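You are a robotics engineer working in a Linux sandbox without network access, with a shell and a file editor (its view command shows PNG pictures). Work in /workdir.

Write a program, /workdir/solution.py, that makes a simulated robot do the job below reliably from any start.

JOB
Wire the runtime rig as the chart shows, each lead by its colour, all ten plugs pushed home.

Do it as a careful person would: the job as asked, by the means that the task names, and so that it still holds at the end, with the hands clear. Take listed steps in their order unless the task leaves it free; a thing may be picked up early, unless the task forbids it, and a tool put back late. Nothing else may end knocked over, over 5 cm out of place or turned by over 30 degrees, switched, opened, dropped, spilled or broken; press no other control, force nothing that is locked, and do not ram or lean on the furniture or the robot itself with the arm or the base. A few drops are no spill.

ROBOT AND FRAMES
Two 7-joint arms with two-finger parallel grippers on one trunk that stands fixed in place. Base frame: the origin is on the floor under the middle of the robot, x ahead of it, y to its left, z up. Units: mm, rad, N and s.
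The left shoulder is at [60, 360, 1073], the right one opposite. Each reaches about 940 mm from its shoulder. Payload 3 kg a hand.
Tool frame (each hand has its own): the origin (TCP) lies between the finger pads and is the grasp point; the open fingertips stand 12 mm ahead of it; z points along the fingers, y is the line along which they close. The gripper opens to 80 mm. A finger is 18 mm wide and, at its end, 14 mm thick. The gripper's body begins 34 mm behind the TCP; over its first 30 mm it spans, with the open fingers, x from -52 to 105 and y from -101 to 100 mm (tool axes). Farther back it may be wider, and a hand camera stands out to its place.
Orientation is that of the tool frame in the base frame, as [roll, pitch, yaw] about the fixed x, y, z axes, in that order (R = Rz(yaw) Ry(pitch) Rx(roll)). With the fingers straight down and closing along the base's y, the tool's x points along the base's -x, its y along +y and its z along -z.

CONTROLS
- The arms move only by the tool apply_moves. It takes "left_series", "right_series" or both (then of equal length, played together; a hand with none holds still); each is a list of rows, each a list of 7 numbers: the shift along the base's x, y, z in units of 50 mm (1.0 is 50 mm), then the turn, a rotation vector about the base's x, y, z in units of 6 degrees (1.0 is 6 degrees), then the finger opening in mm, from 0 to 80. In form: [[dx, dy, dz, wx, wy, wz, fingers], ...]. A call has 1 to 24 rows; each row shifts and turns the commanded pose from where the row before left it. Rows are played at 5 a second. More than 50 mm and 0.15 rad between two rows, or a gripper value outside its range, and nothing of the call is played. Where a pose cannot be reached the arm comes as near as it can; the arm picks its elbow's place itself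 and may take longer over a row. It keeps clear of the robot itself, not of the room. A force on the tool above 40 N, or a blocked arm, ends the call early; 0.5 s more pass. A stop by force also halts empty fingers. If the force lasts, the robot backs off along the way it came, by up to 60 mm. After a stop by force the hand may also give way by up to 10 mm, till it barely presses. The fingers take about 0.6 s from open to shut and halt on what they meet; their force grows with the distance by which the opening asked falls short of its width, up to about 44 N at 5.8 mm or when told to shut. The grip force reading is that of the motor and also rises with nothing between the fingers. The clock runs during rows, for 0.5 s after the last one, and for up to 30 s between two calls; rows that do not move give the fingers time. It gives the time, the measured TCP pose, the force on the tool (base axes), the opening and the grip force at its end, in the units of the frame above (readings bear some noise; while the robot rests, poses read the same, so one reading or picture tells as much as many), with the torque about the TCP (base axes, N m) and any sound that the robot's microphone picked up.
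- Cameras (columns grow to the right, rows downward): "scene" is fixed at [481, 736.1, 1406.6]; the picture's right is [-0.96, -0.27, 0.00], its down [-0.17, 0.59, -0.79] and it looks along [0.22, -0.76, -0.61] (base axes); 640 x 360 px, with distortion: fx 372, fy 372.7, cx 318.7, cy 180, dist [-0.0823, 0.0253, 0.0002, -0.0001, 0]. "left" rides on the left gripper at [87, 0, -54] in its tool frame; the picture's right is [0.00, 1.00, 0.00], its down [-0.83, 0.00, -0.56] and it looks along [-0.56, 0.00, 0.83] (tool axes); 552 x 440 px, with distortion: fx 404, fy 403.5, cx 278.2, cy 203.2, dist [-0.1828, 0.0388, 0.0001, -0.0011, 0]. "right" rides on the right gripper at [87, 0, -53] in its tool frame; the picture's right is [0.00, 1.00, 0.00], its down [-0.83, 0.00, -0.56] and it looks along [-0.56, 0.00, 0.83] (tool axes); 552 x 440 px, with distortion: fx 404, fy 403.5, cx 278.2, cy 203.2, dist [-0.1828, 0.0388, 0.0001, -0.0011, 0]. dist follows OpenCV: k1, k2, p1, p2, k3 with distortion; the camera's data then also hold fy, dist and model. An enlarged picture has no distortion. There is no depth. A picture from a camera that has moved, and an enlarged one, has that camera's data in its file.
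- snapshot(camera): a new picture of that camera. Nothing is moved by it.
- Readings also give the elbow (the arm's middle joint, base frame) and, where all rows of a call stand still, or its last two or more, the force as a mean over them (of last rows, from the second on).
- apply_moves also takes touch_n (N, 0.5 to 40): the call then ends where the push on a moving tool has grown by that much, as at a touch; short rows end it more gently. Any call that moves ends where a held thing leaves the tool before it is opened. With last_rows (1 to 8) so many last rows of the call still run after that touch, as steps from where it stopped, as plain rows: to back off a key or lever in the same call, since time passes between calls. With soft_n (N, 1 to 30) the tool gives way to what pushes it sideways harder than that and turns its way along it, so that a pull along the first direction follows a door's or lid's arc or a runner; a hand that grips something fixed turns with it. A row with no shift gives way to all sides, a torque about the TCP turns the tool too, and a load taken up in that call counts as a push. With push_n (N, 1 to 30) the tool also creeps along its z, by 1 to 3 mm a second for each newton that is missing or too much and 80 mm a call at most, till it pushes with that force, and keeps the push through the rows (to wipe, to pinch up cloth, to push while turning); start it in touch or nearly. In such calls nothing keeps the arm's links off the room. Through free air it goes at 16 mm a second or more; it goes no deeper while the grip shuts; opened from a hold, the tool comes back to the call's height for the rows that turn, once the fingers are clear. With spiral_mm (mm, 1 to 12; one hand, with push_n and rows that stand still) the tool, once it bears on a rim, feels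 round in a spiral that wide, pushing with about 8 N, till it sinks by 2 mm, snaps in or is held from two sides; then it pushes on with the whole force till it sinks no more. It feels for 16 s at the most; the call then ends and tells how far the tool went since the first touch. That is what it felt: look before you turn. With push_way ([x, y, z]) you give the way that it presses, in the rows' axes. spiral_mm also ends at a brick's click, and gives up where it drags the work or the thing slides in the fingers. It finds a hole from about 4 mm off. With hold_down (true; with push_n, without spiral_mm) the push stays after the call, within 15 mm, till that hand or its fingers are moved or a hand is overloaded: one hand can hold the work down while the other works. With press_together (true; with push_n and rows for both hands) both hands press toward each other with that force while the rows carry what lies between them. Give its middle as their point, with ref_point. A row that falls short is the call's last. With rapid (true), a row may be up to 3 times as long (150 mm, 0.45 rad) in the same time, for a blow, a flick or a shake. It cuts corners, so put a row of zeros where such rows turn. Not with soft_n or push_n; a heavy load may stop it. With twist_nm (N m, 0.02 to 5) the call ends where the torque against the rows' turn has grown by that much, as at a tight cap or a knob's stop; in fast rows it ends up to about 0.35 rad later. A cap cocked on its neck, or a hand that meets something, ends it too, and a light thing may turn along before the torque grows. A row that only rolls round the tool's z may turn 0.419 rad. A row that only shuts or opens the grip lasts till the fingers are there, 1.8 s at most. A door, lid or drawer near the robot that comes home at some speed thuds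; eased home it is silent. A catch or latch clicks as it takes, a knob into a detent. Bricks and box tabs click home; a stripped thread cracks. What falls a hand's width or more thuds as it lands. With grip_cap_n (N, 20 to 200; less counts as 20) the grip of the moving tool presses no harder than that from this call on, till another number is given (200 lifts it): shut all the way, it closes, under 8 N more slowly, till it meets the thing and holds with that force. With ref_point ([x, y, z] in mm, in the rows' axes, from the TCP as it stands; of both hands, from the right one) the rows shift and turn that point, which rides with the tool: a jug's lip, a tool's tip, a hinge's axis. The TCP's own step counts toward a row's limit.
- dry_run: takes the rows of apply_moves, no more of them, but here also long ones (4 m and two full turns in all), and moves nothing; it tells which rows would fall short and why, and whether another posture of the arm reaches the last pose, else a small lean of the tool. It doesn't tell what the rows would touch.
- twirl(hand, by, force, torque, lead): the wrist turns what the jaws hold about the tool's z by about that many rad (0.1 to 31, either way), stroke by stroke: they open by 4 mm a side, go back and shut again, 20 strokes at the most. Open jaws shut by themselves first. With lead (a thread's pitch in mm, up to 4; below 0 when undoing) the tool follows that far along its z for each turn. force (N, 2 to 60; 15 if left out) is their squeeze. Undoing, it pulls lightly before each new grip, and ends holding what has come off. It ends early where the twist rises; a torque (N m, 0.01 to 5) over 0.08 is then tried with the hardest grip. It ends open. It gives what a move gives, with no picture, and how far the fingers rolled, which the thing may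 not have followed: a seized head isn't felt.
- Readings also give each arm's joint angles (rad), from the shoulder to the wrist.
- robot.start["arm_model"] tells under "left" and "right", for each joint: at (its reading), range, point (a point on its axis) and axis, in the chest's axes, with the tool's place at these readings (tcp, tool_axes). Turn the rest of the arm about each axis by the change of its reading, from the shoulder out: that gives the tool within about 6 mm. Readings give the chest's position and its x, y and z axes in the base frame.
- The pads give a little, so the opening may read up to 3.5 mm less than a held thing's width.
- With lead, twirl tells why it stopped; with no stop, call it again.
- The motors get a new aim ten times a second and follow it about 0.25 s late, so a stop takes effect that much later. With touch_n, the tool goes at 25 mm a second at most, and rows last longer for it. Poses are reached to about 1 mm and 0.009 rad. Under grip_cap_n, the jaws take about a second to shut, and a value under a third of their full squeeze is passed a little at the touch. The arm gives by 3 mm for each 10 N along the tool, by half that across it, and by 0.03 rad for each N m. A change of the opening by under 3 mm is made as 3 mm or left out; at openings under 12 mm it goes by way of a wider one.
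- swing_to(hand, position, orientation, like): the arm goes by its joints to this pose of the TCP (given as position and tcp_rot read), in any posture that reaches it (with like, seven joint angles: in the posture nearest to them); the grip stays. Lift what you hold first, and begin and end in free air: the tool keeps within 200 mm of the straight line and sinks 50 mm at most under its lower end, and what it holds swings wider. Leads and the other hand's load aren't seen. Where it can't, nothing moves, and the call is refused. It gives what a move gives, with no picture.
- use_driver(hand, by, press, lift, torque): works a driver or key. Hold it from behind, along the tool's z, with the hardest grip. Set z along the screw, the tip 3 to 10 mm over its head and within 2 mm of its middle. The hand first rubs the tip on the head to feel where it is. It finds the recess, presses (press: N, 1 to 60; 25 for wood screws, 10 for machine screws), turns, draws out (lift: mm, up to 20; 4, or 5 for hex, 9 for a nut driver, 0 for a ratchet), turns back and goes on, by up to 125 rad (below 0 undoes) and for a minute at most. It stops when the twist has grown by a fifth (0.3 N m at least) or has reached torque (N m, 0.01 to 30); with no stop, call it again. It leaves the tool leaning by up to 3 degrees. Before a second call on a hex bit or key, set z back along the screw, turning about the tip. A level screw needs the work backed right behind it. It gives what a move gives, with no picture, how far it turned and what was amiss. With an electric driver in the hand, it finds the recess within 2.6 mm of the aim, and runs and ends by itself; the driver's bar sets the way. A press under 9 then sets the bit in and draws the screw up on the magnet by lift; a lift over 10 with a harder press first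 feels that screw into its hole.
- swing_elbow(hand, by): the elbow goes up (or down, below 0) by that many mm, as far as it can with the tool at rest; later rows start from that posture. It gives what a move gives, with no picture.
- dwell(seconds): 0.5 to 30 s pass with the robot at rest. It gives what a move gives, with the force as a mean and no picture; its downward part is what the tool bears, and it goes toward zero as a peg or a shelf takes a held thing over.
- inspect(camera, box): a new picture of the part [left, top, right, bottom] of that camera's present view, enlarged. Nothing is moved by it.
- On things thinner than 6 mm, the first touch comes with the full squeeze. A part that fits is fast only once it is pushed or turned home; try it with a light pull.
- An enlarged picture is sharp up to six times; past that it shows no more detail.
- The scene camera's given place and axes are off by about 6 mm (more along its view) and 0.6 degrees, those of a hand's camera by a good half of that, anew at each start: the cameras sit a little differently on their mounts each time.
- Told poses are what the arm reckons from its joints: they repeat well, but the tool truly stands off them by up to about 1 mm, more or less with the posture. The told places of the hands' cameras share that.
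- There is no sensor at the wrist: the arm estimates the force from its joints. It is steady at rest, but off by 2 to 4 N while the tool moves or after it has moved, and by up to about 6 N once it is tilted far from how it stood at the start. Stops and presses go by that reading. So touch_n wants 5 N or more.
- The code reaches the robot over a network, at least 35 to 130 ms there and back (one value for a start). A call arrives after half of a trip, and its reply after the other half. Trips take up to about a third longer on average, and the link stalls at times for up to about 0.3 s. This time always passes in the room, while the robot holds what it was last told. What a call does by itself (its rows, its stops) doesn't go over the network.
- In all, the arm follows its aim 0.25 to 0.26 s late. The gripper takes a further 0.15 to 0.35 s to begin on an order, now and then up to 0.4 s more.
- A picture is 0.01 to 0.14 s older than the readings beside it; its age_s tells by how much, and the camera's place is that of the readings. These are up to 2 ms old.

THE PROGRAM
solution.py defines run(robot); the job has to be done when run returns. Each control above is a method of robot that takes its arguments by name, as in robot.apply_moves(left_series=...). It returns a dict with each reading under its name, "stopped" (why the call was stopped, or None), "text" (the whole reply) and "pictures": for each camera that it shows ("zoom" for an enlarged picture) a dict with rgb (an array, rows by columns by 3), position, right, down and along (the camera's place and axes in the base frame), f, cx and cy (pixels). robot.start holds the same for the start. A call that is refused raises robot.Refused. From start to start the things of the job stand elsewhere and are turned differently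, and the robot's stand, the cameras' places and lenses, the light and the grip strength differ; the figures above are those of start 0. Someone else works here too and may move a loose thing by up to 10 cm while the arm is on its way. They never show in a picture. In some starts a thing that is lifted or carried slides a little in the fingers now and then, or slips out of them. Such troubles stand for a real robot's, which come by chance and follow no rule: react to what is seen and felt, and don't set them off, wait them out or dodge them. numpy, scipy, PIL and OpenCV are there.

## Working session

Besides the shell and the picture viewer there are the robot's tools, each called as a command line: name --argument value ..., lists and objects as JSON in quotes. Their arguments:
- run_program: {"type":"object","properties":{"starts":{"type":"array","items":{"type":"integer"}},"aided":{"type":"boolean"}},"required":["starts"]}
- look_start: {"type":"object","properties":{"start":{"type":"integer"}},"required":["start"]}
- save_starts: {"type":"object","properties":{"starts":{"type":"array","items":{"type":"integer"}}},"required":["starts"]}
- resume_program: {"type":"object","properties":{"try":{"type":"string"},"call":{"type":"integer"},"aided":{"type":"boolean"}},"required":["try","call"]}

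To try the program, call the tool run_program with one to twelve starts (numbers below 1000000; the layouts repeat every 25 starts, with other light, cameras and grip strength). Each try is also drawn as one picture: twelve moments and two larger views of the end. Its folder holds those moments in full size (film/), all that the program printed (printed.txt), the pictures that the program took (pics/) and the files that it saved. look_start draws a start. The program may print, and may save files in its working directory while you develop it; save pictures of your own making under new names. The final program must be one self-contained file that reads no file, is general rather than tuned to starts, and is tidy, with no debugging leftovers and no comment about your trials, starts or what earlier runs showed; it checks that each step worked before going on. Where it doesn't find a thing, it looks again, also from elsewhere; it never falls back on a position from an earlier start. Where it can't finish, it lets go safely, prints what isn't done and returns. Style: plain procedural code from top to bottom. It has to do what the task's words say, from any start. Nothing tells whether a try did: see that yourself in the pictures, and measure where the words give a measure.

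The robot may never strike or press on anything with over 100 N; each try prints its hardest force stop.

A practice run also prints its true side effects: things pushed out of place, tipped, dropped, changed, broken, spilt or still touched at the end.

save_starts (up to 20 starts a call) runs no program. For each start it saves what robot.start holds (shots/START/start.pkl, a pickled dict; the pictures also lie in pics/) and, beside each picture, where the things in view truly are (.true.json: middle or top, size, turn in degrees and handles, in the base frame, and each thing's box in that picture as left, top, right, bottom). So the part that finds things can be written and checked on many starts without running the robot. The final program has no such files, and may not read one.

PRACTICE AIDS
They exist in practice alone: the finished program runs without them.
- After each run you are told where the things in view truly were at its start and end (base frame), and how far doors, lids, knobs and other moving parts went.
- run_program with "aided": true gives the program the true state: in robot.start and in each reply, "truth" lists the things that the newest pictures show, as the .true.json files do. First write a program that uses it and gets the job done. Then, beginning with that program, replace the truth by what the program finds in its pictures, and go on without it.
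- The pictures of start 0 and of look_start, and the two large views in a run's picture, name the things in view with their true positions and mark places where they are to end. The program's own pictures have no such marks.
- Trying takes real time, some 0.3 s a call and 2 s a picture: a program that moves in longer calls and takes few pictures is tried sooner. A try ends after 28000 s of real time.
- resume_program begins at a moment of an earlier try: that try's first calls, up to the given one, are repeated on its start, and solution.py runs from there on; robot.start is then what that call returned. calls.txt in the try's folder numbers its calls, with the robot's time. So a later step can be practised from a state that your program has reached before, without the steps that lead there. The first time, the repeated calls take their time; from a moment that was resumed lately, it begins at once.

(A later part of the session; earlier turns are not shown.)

```bash
cd /workdir; ls; wc -l src/*; cat t56.py
```

```text
__pycache__
build.sh
cam.py
dev.py
e1.py
e2.py
e3.py
ed.py
ev.py
foot
kin.py
km.py
km2.py
lg.sh
lib0.py
lint.py
mm.py
mont.py
pics
ps.py
rg.sh
runs
shots
solution.py
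src
st.py
start0
sv.py
t1.py
t10.py
t11.py
t12.py
t13.py
t14.py
t15.py
t16.py
t17.py
t18.py
t19.py
t2.py
t20.py
t21.py
t22.py
t23.py
t24.py
t25.py
t26.py
t27.py
t28.py
t28b.py
t29.py
t3.py
t30.py
t31.py
t32.py
t33.py
t34.py
t35.py
t36.py
t37.py
t38.py
t39.py
t4.py
t40.py
t41.py
t42.py
t43.py
t44.py
t45.py
t46.py
t47.py
t48.py
t49.py
t5.py
t50.py
t51.py
t52.py
t53.py
t54.py
t55.py
t56.py
t6.py
t7.py
t8.py
t9.py
t_cal.py
t_cal2.py
t_col.py
t_face.py
t_face2.py
t_kin.py
t_kin2.py
t_kin3.py
t_map.py
t_plug.py
tmp
  102 src/0_head.py
  107 src/a_kin.py
  180 src/b_arm.py
   77 src/b_cam.py
  192 src/c_box.py
  172 src/d_plug.py
  172 src/e_survey.py
  462 src/f_grip.py
  163 src/g_insert.py
  167 src/h_main.py
 1794 total
# t56.py RUN call... : white layer + best fits
import sys; from dev import *
import dev
run=sys.argv[1]; K=pickle.load(open(f'runs/{run}/kept.pkl','rb')); rows=[]
dec=lambda v: dict(v,rgb=cv2.imdecode(v['rgb'],1))
fits=[]; _f=dev.fit_plug
def spy(*a):
    r=_f(*a); fits.append(r); return r
dev.fit_plug=spy
for c in sys.argv[2:]:
    k=min((k for k in K if k['tag'] in('close','seek')),key=lambda k:abs(k['call']-int(c)))
    v=dec(k['view']); b=bench_map(k['cell'],v,*map(dec,k.get('more',[]))); fits.clear(); P=find_plugs(b,k['colour'])
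    print(k['call'],k['tag'],len(P),[(*np.round(p['pose']*[1,1,57.3]).astype(int).tolist(),round(float(p['likeness']),2),len(p['course'])) for p in fits])
    cen=max(fits,key=lambda p:p['likeness'])['pose'] if fits else np.r_[v['tool'][0][:2],0]
    g=plug_grid(cen,np.arange(-60,40,.5),np.arange(-40,40,.5))
    im=sample(v,g+UP*746)[0]; L=[np.dstack([255*map_values(b,b[n],g)]*3) for n in (k['colour'],'crisp '+k['colour'])]
    rows.append(np.hstack([im]+L)[::-1])
while len(rows)%2: rows.append(rows[0]*0)
save('/workdir/tmp/a.png',np.vstack([np.hstack(rows[i:i+2]) for i in range(0,len(rows),2)]))
```

View /workdir/tmp/a.png

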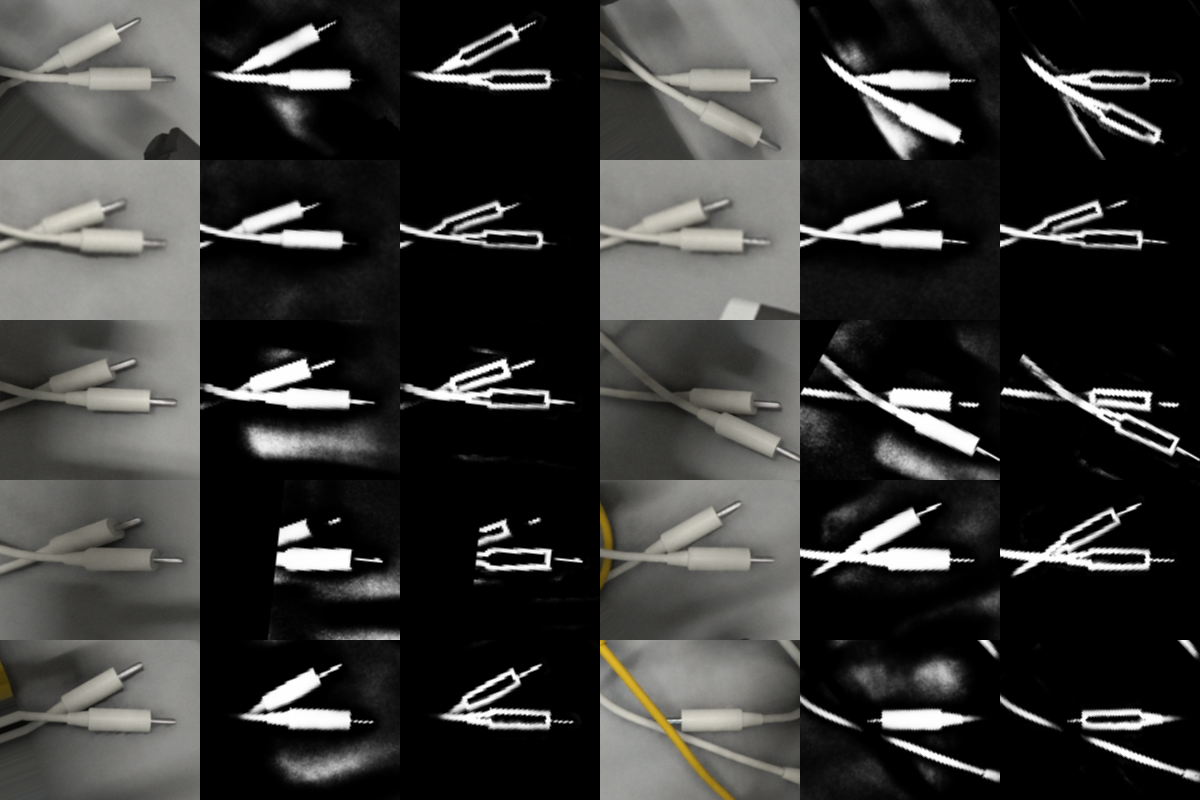

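```bash
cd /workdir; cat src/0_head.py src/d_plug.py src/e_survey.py
```

```text
"""Wire the runtime rig as its chart shows: five leads, ten plugs, each pushed home.

The hands' cameras find the instruments and the loose plugs. Each plug is taken by its body, carried to its socket
and pushed in until it snaps; one that lies badly is first carried, tugged or raked to a free spot. At the end every
plug is looked at once more, and pressed home or plugged in again if need be.
"""
import cv2
import numpy as np
from scipy.optimize import least_squares, minimize
from scipy.spatial.transform import Rotation

# Lengths are in mm, angles in rad, forces in N.
UP = np.array([0.0, 0.0, 1.0])
TABLE_Z = 740.0
SOCKET_Z = TABLE_Z + 42.0
LABEL_HEIGHT = 55.5
BENCH_DEPTH = 265.0
# In the tool frame: a hand's camera, and the outer front corner of a shut finger's pad.
CAMERA_MOUNT = np.array([87.0, 0.0, -54.0])
PAD_CORNER = np.array([9.0, 9.0, 9.2])

# The chart: each lead's two sockets, the left one first.
WIRING = {
    "red": (("supply", "OUT +"), ("driver", "IN +")),
    "black": (("supply", "OUT -"), ("driver", "IN -")),
    "yellow": (("driver", "LED OUT"), ("sphere", "LED")),
    "green": (("sphere", "LUX"), ("logger", "CH 1")),
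    "white": (("sphere", "TEMP"), ("logger", "CH 2")),
}

# Instruments: size (width, depth, height), colours, the title's width, and for each socket
# its place to the right of the face's middle, its kind and its label's width.
BOXES = {
    "supply": dict(size=(125, 170, 110), paint=(100, 103, 110), ink=(190, 190, 185), title=86, display=True,
                   sockets={"OUT -": (-28, "black", 37), "OUT +": (28, "red", 40)}),
    "driver": dict(size=(165, 120, 95), paint=(50, 50, 51), ink=(190, 190, 185), title=95, display=False,
                   sockets={"IN +": (-54, "red", 26), "IN -": (0, "black", 22), "LED OUT": (54, "barrel", 42)}),
    "sphere": dict(size=(165, 160, 95), paint=(180, 180, 175), ink=(15, 15, 15), title=113, display=False,
                   sockets={"LED": (-54, "barrel", 28), "LUX": (0, "jack", 28), "TEMP": (54, "jack", 39)}),
    "logger": dict(size=(125, 120, 110), paint=(30, 62, 125), ink=(190, 190, 185), title=66, display=True,
                   sockets={"CH 1": (-28, "jack", 31), "CH 2": (28, "jack", 31)}),
}
# Sockets as rings from the outside in: (radius, colour).
SOCKET_RINGS = {
    "red": ((9.5, (150, 50, 45)), (3.15, (130, 130, 130)), (2.55, (45, 45, 45))),
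    "black": ((9.5, (45, 45, 45)), (3.15, (130, 130, 130)), (2.55, (45, 45, 45))),
    "barrel": ((9.5, (140, 140, 140)), (3.4, (45, 45, 45))),
    "jack": ((9.5, (140, 140, 140)), (2.4, (45, 45, 45))),
}

# Plugs: a round body with a tapered boot behind it; (body radius, pin radius, pin length).
BODY = 30.0
BOOT = 12.0
PLUGS = {"red": (6.0, 2.0, 14.0), "black": (6.0, 2.0, 14.0), "yellow": (6.0, 2.75, 8.0),
         "green": (5.5, 1.75, 12.0), "white": (5.5, 1.75, 12.0)}
# Colours as the logarithm of their ratio to the bench top's colour.
TINTS = {"red": (0.15, -0.8, -0.9), "black": (-0.92, -0.92, -0.92), "yellow": (0.32, 0.13, -0.98),
         "green": (-0.85, -0.1, -0.6), "white": (0.28, 0.28, 0.27),
         "bench": (0.0, 0.0, 0.0), "shadow": (-0.35, -0.35, -0.35)}

# The instruments on each hand's side.
HANDS = {"left": ("supply", "driver"), "right": ("sphere", "logger")}

# How well a picture has to match for a thing to count as found.
PLUG_LIKENESS = 0.52
CLEAR_LIKENESS = 0.63
FACE_LIKENESS = 0.75
LETTERING_LIKENESS = 0.68
SOCKET_LIKENESS = 0.65
PAD_LIKENESS = 0.85
SEATED_LIKENESS = 0.6

# Handling the plugs.
TILT = np.radians(44)
OPENING = 26.0
HOVER = 55.0
CARRY_Z = 815.0
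STAND_OFF = 40.0
HARD_PUSH = 19.0
CABLE_REACH = 275.0
# The stretch of bench in front of a socket that its lead hangs over: (length, half width).
LANE = (115.0, 32.0)
# How far an instrument can slide before the riser behind it holds it.
BOX_SLIDE = 42.0
# Where to feel for a socket's hole, one after the other: (to the left, up).
PROBES = ((0, 0), (0, -3), (0, 3), (0, -6), (3, 0), (-3, 0),
          (2.5, -4), (-2.5, -4), (2.5, 3), (-2.5, 3), (0, 6), (0, -9))
# What the choice of a grip reckons for moving a plug first, and for reaching past another lead.
SHIFT_COST = 10.0
OVERHANG_COST = 40.0

# The arms' easy postures, and what the arms have to keep off.
LOW_POSTURE = np.array([-0.4, 0.9, 0.8, 2.05, -1.9, 0.65, -1.35])
HIGH_POSTURE = np.array([-0.2, -0.1, 0.5, 2.55, -1.5, 0.4, -1.4])
LEAST_DEXTERITY = 0.12
ELBOW_LENGTH = 120.0
ELBOW_RADIUS = 53.0
WRIST_RADIUS = 85.0
DOME_RADIUS = 60.0
WALL_FROM_RIG = 542.0


# ---------------------------------------------------------------- loose plugs
# A plug's pose is (x, y, yaw): the middle of its body and the way its pin points.

def hidden(cell, view, points):
    """Which points the fingers, the instruments or the plugs in them hide from a hand's camera."""
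    blocks = [(origin, axes, np.array(low) - 1.5, np.array(high) + 1.5) for origin, axes, low, high in solids(cell)]
    half = view["opening"] / 2
    for side in (-1, 1):
        blocks += [(*view["tool"], (-10, side * (half + inner), near), (10, side * (half + outer), far))
                   for inner, outer, near, far in ((-1, 16, -7, 13), (2, 25, -17, -7), (6, 34, -28, -17))]
    covered = np.zeros(points.shape[:-1], bool)
    for origin, axes, low, high in blocks:
        start, rays = (view["origin"] - origin) @ axes, (points - view["origin"]) @ axes + 1e-9
        crossings = (low - start) / rays, (high - start) / rays
        enter, leave = np.minimum(*crossings).max(axis=-1), np.maximum(*crossings).min(axis=-1)
        covered |= np.maximum(enter, 0) < np.minimum(leave, 1)
    return covered


def tint_shares(tint):
    """How much each pixel looks like each of the tints."""
    weights = {}
    for name, typical in TINTS.items():
        off = tint - np.array(typical, np.float32)
        brighter = off.mean(-1)
        colourful = np.ptp(typical) > 0.5
        distance = ((off - brighter[..., None]) ** 2).sum(-1) + (0.3 if colourful else 1.5) * brighter ** 2
        weights[name] = np.exp(-np.minimum(distance / 0.04, 60))
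    total = sum(weights.values())
    return {name: weight / total for name, weight in weights.items()}


def tint_layers(cell, view, grid):
    """How much the points of a grid on the bench look like each tint, and which of them the picture shows.

    The "crisp" layers count white and black only at sharp edges, which patches of light and shadow lack.
    """
    colours, seen = sample(view, grid)
    seen &= grid[..., 0] > max(pose[0] for pose in cell["boxes"].values()) - BENCH_DEPTH
    seen[seen] = ~hidden(cell, view, grid[seen])
    contrast = cv2.morphologyEx(np.log(colours.mean(-1) + 2), cv2.MORPH_GRADIENT, np.ones((3, 3)))
    crisp = cv2.dilate(contrast, np.ones((3, 3)))
    greyish = seen & (colours[..., 0] < 1.4 * colours[..., 2])
    usual = np.median(colours[greyish], axis=0) if greyish.any() else np.full(3, 128.0)
    colours[~seen] = usual
    near, wide = [cv2.medianBlur(colours.astype(np.uint8), size) + 2.0 for size in (45, 91)]
    lit = near.mean(-1, keepdims=True) > 0.8 * wide.mean(-1, keepdims=True)
    tint = np.log((colours + 2) / np.where(lit, near, 0.8 * wide))
    unusual = np.log(wide / (usual + 2))
    beyond = grown((np.ptp(unusual, axis=-1) > 0.25) | (unusual.mean(-1) < -0.6), 9)
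    layers = dict(tint_shares(tint), doubt=0.12 * beyond)
    layers["black"] *= np.clip(tint.mean(-1) / TINTS["black"][0], 0, 1)
    sharpness = dict(white=np.clip(crisp / 0.1 - 1.4, 0, 1), black=np.clip(crisp / 0.2 - 1.6, 0, 1))
    layers.update({"crisp " + colour: layers[colour] * sharpness.get(colour, 1) for colour in WIRING})
    return layers, seen


def bench_map(cell, *views):
    """The bench from above as layers of tints, a cell a millimetre; later views fill in what the first one misses."""
    reach = int(0.85 * (views[0]["origin"][2] - TABLE_Z))
    corner, steps = views[0]["origin"][:2].round() - reach, np.arange(2 * reach + 1)
    grid = plane_grid(np.r_[corner, TABLE_Z + 6], heading(0), heading(np.pi / 2), steps, steps)
    bench = dict(corner=corner, doubt=0.7)
    for view in reversed(views):
        layers, seen = tint_layers(cell, view, grid)
        for name, layer in layers.items():
            bench[name] = np.where(seen, layer, bench.get(name, 0)).astype(np.float32)
    return bench


def map_values(bench, layer, points):
    cells = (points[..., :2] - bench["corner"]).astype(np.float32)
    return cv2.remap(layer, cells[..., 0], cells[..., 1], cv2.INTER_LINEAR)


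def plug_outline(colour, along, across):
    """How far inside a plug's outline these places lie, reckoned from the middle of its body."""
    behind = -BODY / 2 - along
    body = np.minimum(BODY / 2 - abs(along), PLUGS[colour][0] - abs(across))
    tail = np.minimum(np.interp(behind, (0, BOOT), (3.7, 2.2)) - abs(across), BODY / 2 - along)
    return np.maximum(body, tail)


def plug_weights(colour, along, across):
    """Weights that sum a tint's layer to 1 over a plug, and to less over anything longer or thinner."""
    depth = plug_outline(colour, along, across)
    weights = np.clip(2 * depth, -1, 1) * (depth > -4) * (along > -BODY / 2 - BOOT - 8)
    weights *= np.where((abs(along) > BODY / 2) & (depth < 0) & (abs(across) > 2), 2.5, 1.0)
    weights *= np.where((abs(across) < 2) & (depth > 0), 0.5, 1.0)
    return (weights / weights[weights > 0].sum()).astype(np.float32)


def plug_grid(pose, along, across):
    return plane_grid(np.r_[pose[:2], 0], heading(pose[2]), heading(pose[2] + np.pi / 2), along, across)


def distinct(plugs):
    """The plugs, the clearest first, without those that repeat a clearer one."""
    kept = []
    for plug in sorted(plugs, key=lambda found: -found["likeness"]):
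        offsets = [(plug["pose"] - other["pose"]) @ turn(UP, other["pose"][2])[:, :2] for other in kept]
        if all(np.linalg.norm(offset / (25, 9)) > 1 for offset in offsets):
            kept.append(plug)
    return kept


def clearly_seen(plugs):
    return [plug for plug in plugs if plug["likeness"] > CLEAR_LIKENESS]


def cable_course(bench, colour, pose):
    """Poses along the cable behind a plug, 5 mm apart, each turned toward the plug."""
    place, yaw = pose[:2] - heading(pose[2])[:2] * (BODY / 2 + BOOT), pose[2]
    bends, course, covered = np.radians(np.arange(-36, 37, 3)), [], 0
    while len(course) < 28 and covered < 5:
        ways = np.stack([np.cos(yaw + bends), np.sin(yaw + bends)], axis=1)
        support = map_values(bench, bench["crisp " + colour], place - ways[:, None] * np.arange(2.0, 13)[:, None])
        support = np.convolve(support.mean(axis=1), np.ones(5) / 5, "same")
        best = np.argmax(support - 0.1 * abs(bends))
        covered = covered + 1 if support[best] < 0.25 else 0
        place, yaw = place - 5 * ways[best], yaw + bends[best]
        course.append(np.r_[place, yaw])
    return course[:len(course) - covered]


def fit_plug(bench, colour, layers, guess):
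    """The plug that fits best near a guessed pose; the layers speak for and against it, as does a missing cable."""
    along, across = np.arange(-36, 20, 0.5), np.arange(-10, 10.1, 0.5)
    weights, scale = plug_weights(colour, *np.meshgrid(along, across)), np.array([1, 1, 0.05])

    def unlikeness(trial):
        points = plug_grid(trial * scale, along, across)
        return -(weights * np.where(weights > 0, *[map_values(bench, layer, points) for layer in layers])).sum()

    fit = minimize(unlikeness, guess / scale, method="Nelder-Mead",
                   options=dict(initial_simplex=guess / scale + np.eye(4, 3), xatol=0.1, fatol=1e-3))
    pose = np.r_[fit.x[:2], wrap(fit.x[2] * scale[2])]
    course = cable_course(bench, colour, pose)
    score = -fit.fun - 0.05 * max(0, 4 - len(course))
    return dict(colour=colour, pose=pose, bench=bench, course=course, likeness=score)


def find_plugs(bench, colour, wanted=2):
    """The loose plugs of a colour, the clearest first; the search ends with the wanted number of clear ones."""
    others = sum(bench[name] for name in WIRING if name not in (colour, "black"))
    cables = cv2.morphologyEx(others, cv2.MORPH_TOPHAT, disc(9))
    thick = cv2.morphologyEx(bench[colour], cv2.MORPH_OPEN, disc(7))
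    layers = bench[colour] + 0.7 * cables, np.maximum(bench[colour] + thick, bench["doubt"]) / 2
    coarse = [cv2.blur(layer, (3, 3))[::2, ::2] for layer in layers]
    x, y = np.meshgrid(np.arange(-38.0, 39), np.arange(-38.0, 39))
    yaws, scores = np.radians(np.arange(0, 360, 12)), []
    for yaw in yaws:
        weights = plug_weights(colour, x * np.cos(yaw) + y * np.sin(yaw), y * np.cos(yaw) - x * np.sin(yaw))
        weights = 4 * cv2.blur(weights, (2, 2))[::2, ::2]
        scores.append(cv2.filter2D(coarse[0], -1, weights.clip(0)) + cv2.filter2D(coarse[1], -1, weights.clip(None, 0)))
    best, best_yaw = np.max(scores, axis=0), yaws[np.argmax(scores, axis=0)]
    plugs = []
    for _ in range(8):
        row, column = np.unravel_index(np.argmax(best), best.shape)
        if best[row, column] < 0.65 * PLUG_LIKENESS or len(clearly_seen(plugs)) == wanted:
            break
        ridges = cv2.connectedComponents(grown(best > 0.8 * best[row, column], 7))[1]
        best[ridges == ridges[row, column]] = 0
        guess = np.r_[bench["corner"] + (2 * column, 2 * row), best_yaw[row, column]]
        reverse, plug = sorted((fit_plug(bench, colour, layers, guess + UP * flip) for flip in (0, np.pi)),
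                               key=lambda found: found["likeness"])
        if plug["likeness"] > max(PLUG_LIKENESS, reverse["likeness"] + 0.08):
            longer = fit_plug(bench, colour, layers, plug["pose"] + heading(plug["pose"][2]) * 12)
            plugs = distinct(plugs + [max(plug, longer, key=lambda found: found["likeness"])])
    return plugs


# ---------------------------------------------------------------- survey

def overview(cell, hand, y, nearer=0.0, tilt=TILT):
    """Bring a hand's camera high over the bench at y and take a picture."""
    face = min(cell["boxes"].values(), key=lambda pose: abs(pose[1] - y))
    camera = np.array([face[0] - 185 + nearer, max(y, cell["wall"] + 230), 1050])
    for ahead, yaw in ((0, 0.1 if hand == "left" else -0.1), (0, -0.3), (35, -0.1), (35, -0.3), (70, -0.1), (70, -0.3)):
        rot = grip_axes(yaw, tilt)
        pos = camera + (ahead, 0, 0) - rot @ CAMERA_MOUNT
        if reachable(cell, hand, rot, pos) and make_room(cell, hand) and travel(cell, hand, pos, rot):
            return look(cell, hand)
    return None


def panorama(cell, y, nearer):
    """Pictures of the bench at y: one toward the instruments, and one of what the fingers hide in that."""
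    views = [overview(cell, nearer_hand(y), y, nearer, tilt) for tilt in (TILT, TILT - 0.35)]
    return [view for view in views if view is not None]


def find_boxes(cell):
    """Look for each instrument from one place after another; gives the pictures taken."""
    views, axes = [], turn([0, 1, 0], -0.25) @ np.diag([-1.0, 1.0, -1.0])
    for hand, names in HANDS.items():
        side = 1 if hand == "left" else -1
        for x, y in ((500, 190), (560, 270), (560, 130), (460, 300), (620, 200)):
            missing = [name for name in names if name not in cell["boxes"]]
            if missing and glide(cell, hand, np.array([x, side * y - 25.0, 1030]), axes, 80, stride=40):
                views.append(look(cell, hand))
                cell["boxes"].update(find_faces(views[-1], missing))
    return views


def fit_cameras(cell, views):
    """Calibrate on the sockets in these pictures and the pads in the last ones; tells whether they fit well."""
    for reach in (18, 6):
        views = [corrected(view, cell["fix"][view["hand"]]) for view in views]
        sightings = [dict(view=view, name=name, label=label, pixel=project(view, point)) for view in views
                     for name in BOXES for label, point in sight_sockets(cell, view, name, reach).items()]
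        if len(sightings) < 12:
            return False
        misfit = calibrate(cell, sightings + [pad for view in views[-4:] for pad in sight_pads(view)])
    log("calibrated", len(sightings), round(misfit.max(), 2), {n: p * [1, 1, 57.3] for n, p in cell["boxes"].items()})  #D
    return np.median(misfit) < 1.5


def note_leads(cell, view):
    """Remember where along the bench a picture shows both plugs of a lead."""
    bench = bench_map(cell, corrected(view, cell["fix"][view["hand"]]))
    for colour in WIRING:
        if colour not in cell["last_seen"] and bench[colour].sum() > 1500:
            plugs = clearly_seen(find_plugs(bench, colour))
            if len(plugs) == 2:
                cell["last_seen"][colour] = np.mean([plug["pose"][1] for plug in plugs])


def survey(cell):
    """Find the four instruments, and how the hands' cameras really sit; tells whether that worked."""
    views = find_boxes(cell)
    if len(cell["boxes"]) < len(BOXES):
        return False
    cell["wall"] = np.mean([pose[1] for pose in cell["boxes"].values()]) - WALL_FROM_RIG
    for nearer in (25, 60):
        for hand in ("right", "left"):
            views += filter(None, [overview(cell, hand, cell["boxes"][name][1], nearer) for name in HANDS[hand]])
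        if fit_cameras(cell, views):
            for view in views[-4:]:
                note_leads(cell, view)
            return True
    return False


def open_sockets(cell, colour):
    return [socket for socket in WIRING[colour] if socket not in cell["plugged"]]


def socket_place(cell, socket):
    return socket_point(cell["boxes"][socket[0]], *socket)


def nearer_hand(y):
    return "left" if y > 0 else "right"


def relocate(cell, name, nearer):
    """Look at an instrument from above and bring its pose up to date; gives the picture, or None."""
    y = cell["boxes"][name][1]
    view = overview(cell, nearer_hand(y), y, nearer)
    if view is not None:
        follow_lettering(cell, view, name)
    return view


def check_box(cell, view, name):
    """See that an instrument stands where it did, and look for it again if it does not."""
    middle = face_frame(cell["boxes"][name])[0] + UP * 75
    unplugged = any((name, label) not in cell["plugged"] for label in BOXES[name]["sockets"])
    if unplugged and not follow_box(cell, view, name) and shows(view, middle):
        log("BOX SEARCH", name, true_box(name))  #D
        view = relocate(cell, name, 60)
        if view is not None:
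            follow_box(cell, view, name)


def rig_yaw(cell):
    return float(np.median([pose[2] for pose in cell["boxes"].values()]))


def back_up(cell, name):
    """Ease an instrument back with two fingertips until the riser behind it holds it."""
    pose, yaw = cell["boxes"][name], rig_yaw(cell)
    hand, way, rot, opening = nearer_hand(pose[1]), heading(yaw), grip_axes(yaw), 60.0
    touch = face_frame(pose)[0] + UP * 62 - way * (15 + (opening / 2 + 14) * abs(np.tan(pose[2] - yaw)))
    if not make_room(cell, hand):
        return
    set_fingers(cell, hand, opening)
    if not travel(cell, hand, touch - way * 25, rot) or not glide(cell, hand, touch - way * 2, rot, opening, stride=6):
        return
    idle, force, slide = np.array(cell["now"][hand + "_force"]), 0.0, 0.0
    while force < 25 and slide < BOX_SLIDE and not cell["now"]["stopped"]:
        glide(cell, hand, cell["aim"][hand][0] + way * 1.6, rot, opening)
        force = (idle - cell["now"][hand + "_force"]) @ way
        slide = (tool_pose(cell, hand)[0] - face_frame(pose)[0]) @ way + 15
        log(f"   back {slide:.1f} F {force:.1f}")  #D
    glide(cell, hand, cell["aim"][hand][0] - way * 30, rot, opening, stride=10)
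    cell["boxes"][name] = np.r_[pose[:2] + way[:2] * max(slide, 0), yaw if slide > -2 else pose[2]]
    view = overview(cell, hand, pose[1], nearer=25)
    if view is not None:
        check_box(cell, view, name)
    log("BACKED", name, cell["boxes"][name] * [1, 1, 57.3], true_box(name))  #D


def steady_boxes(cell):
    """Back up the light instruments that stand out of line, as they would slide and turn under a plug."""
    def depth(name):
        return cell["boxes"][name][:2] @ heading(rig_yaw(cell))[:2]

    for name in sorted(("driver", "sphere", "logger"), key=depth) * 2:
        if depth(name) < max(map(depth, BOXES)) - 4:
            back_up(cell, name)


def misses_at(cell, place, reach):
    """How often a grasp within reach of this place has failed."""
    return sum(np.linalg.norm(miss["place"] - place[:2]) < reach for miss in cell["misses"])


def seek(cell, colour):
    """Look for a lead's loose plugs: where they were seen last, then along the whole bench."""
    wanted = len(open_sockets(cell, colour))
    first = cell["last_seen"].get(colour, np.mean([socket_place(cell, socket)[1] for socket in WIRING[colour]]))
    right_end, left_end = cell["boxes"]["logger"][1] - 60, cell["boxes"]["supply"][1] + 90
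    stands = ((0, 10), (90, 60), (-90, 60), (0, -40), (0, 110), (250, 0), (-250, 0), (420, 0), (-420, 0))
    plugs = []
    for count, (shift, nearer) in enumerate(stands):
        y = float(np.clip(first + shift, right_end, left_end))
        views = panorama(cell, y, nearer)
        if not views:
            continue
        for name, _ in open_sockets(cell, colour):
            check_box(cell, views[0], name)
        found = [dict(plug, likeness=plug["likeness"] - 0.04 * misses_at(cell, plug["pose"], 16))
                 for plug in find_plugs(bench_map(cell, *views), colour, wanted)]
        plugs = distinct(plugs + found)[:wanted]
        keep("seek", view=views[0], more=views[1:], colour=colour, cell=cell)  #D
        log("seek", colour, round(y), show(found), "true", true_plugs(colour))  #D
        clear = len(clearly_seen(plugs))
        if clear == wanted or (clear and count >= 2) or (plugs and count >= 4):
            break
    return plugs
```

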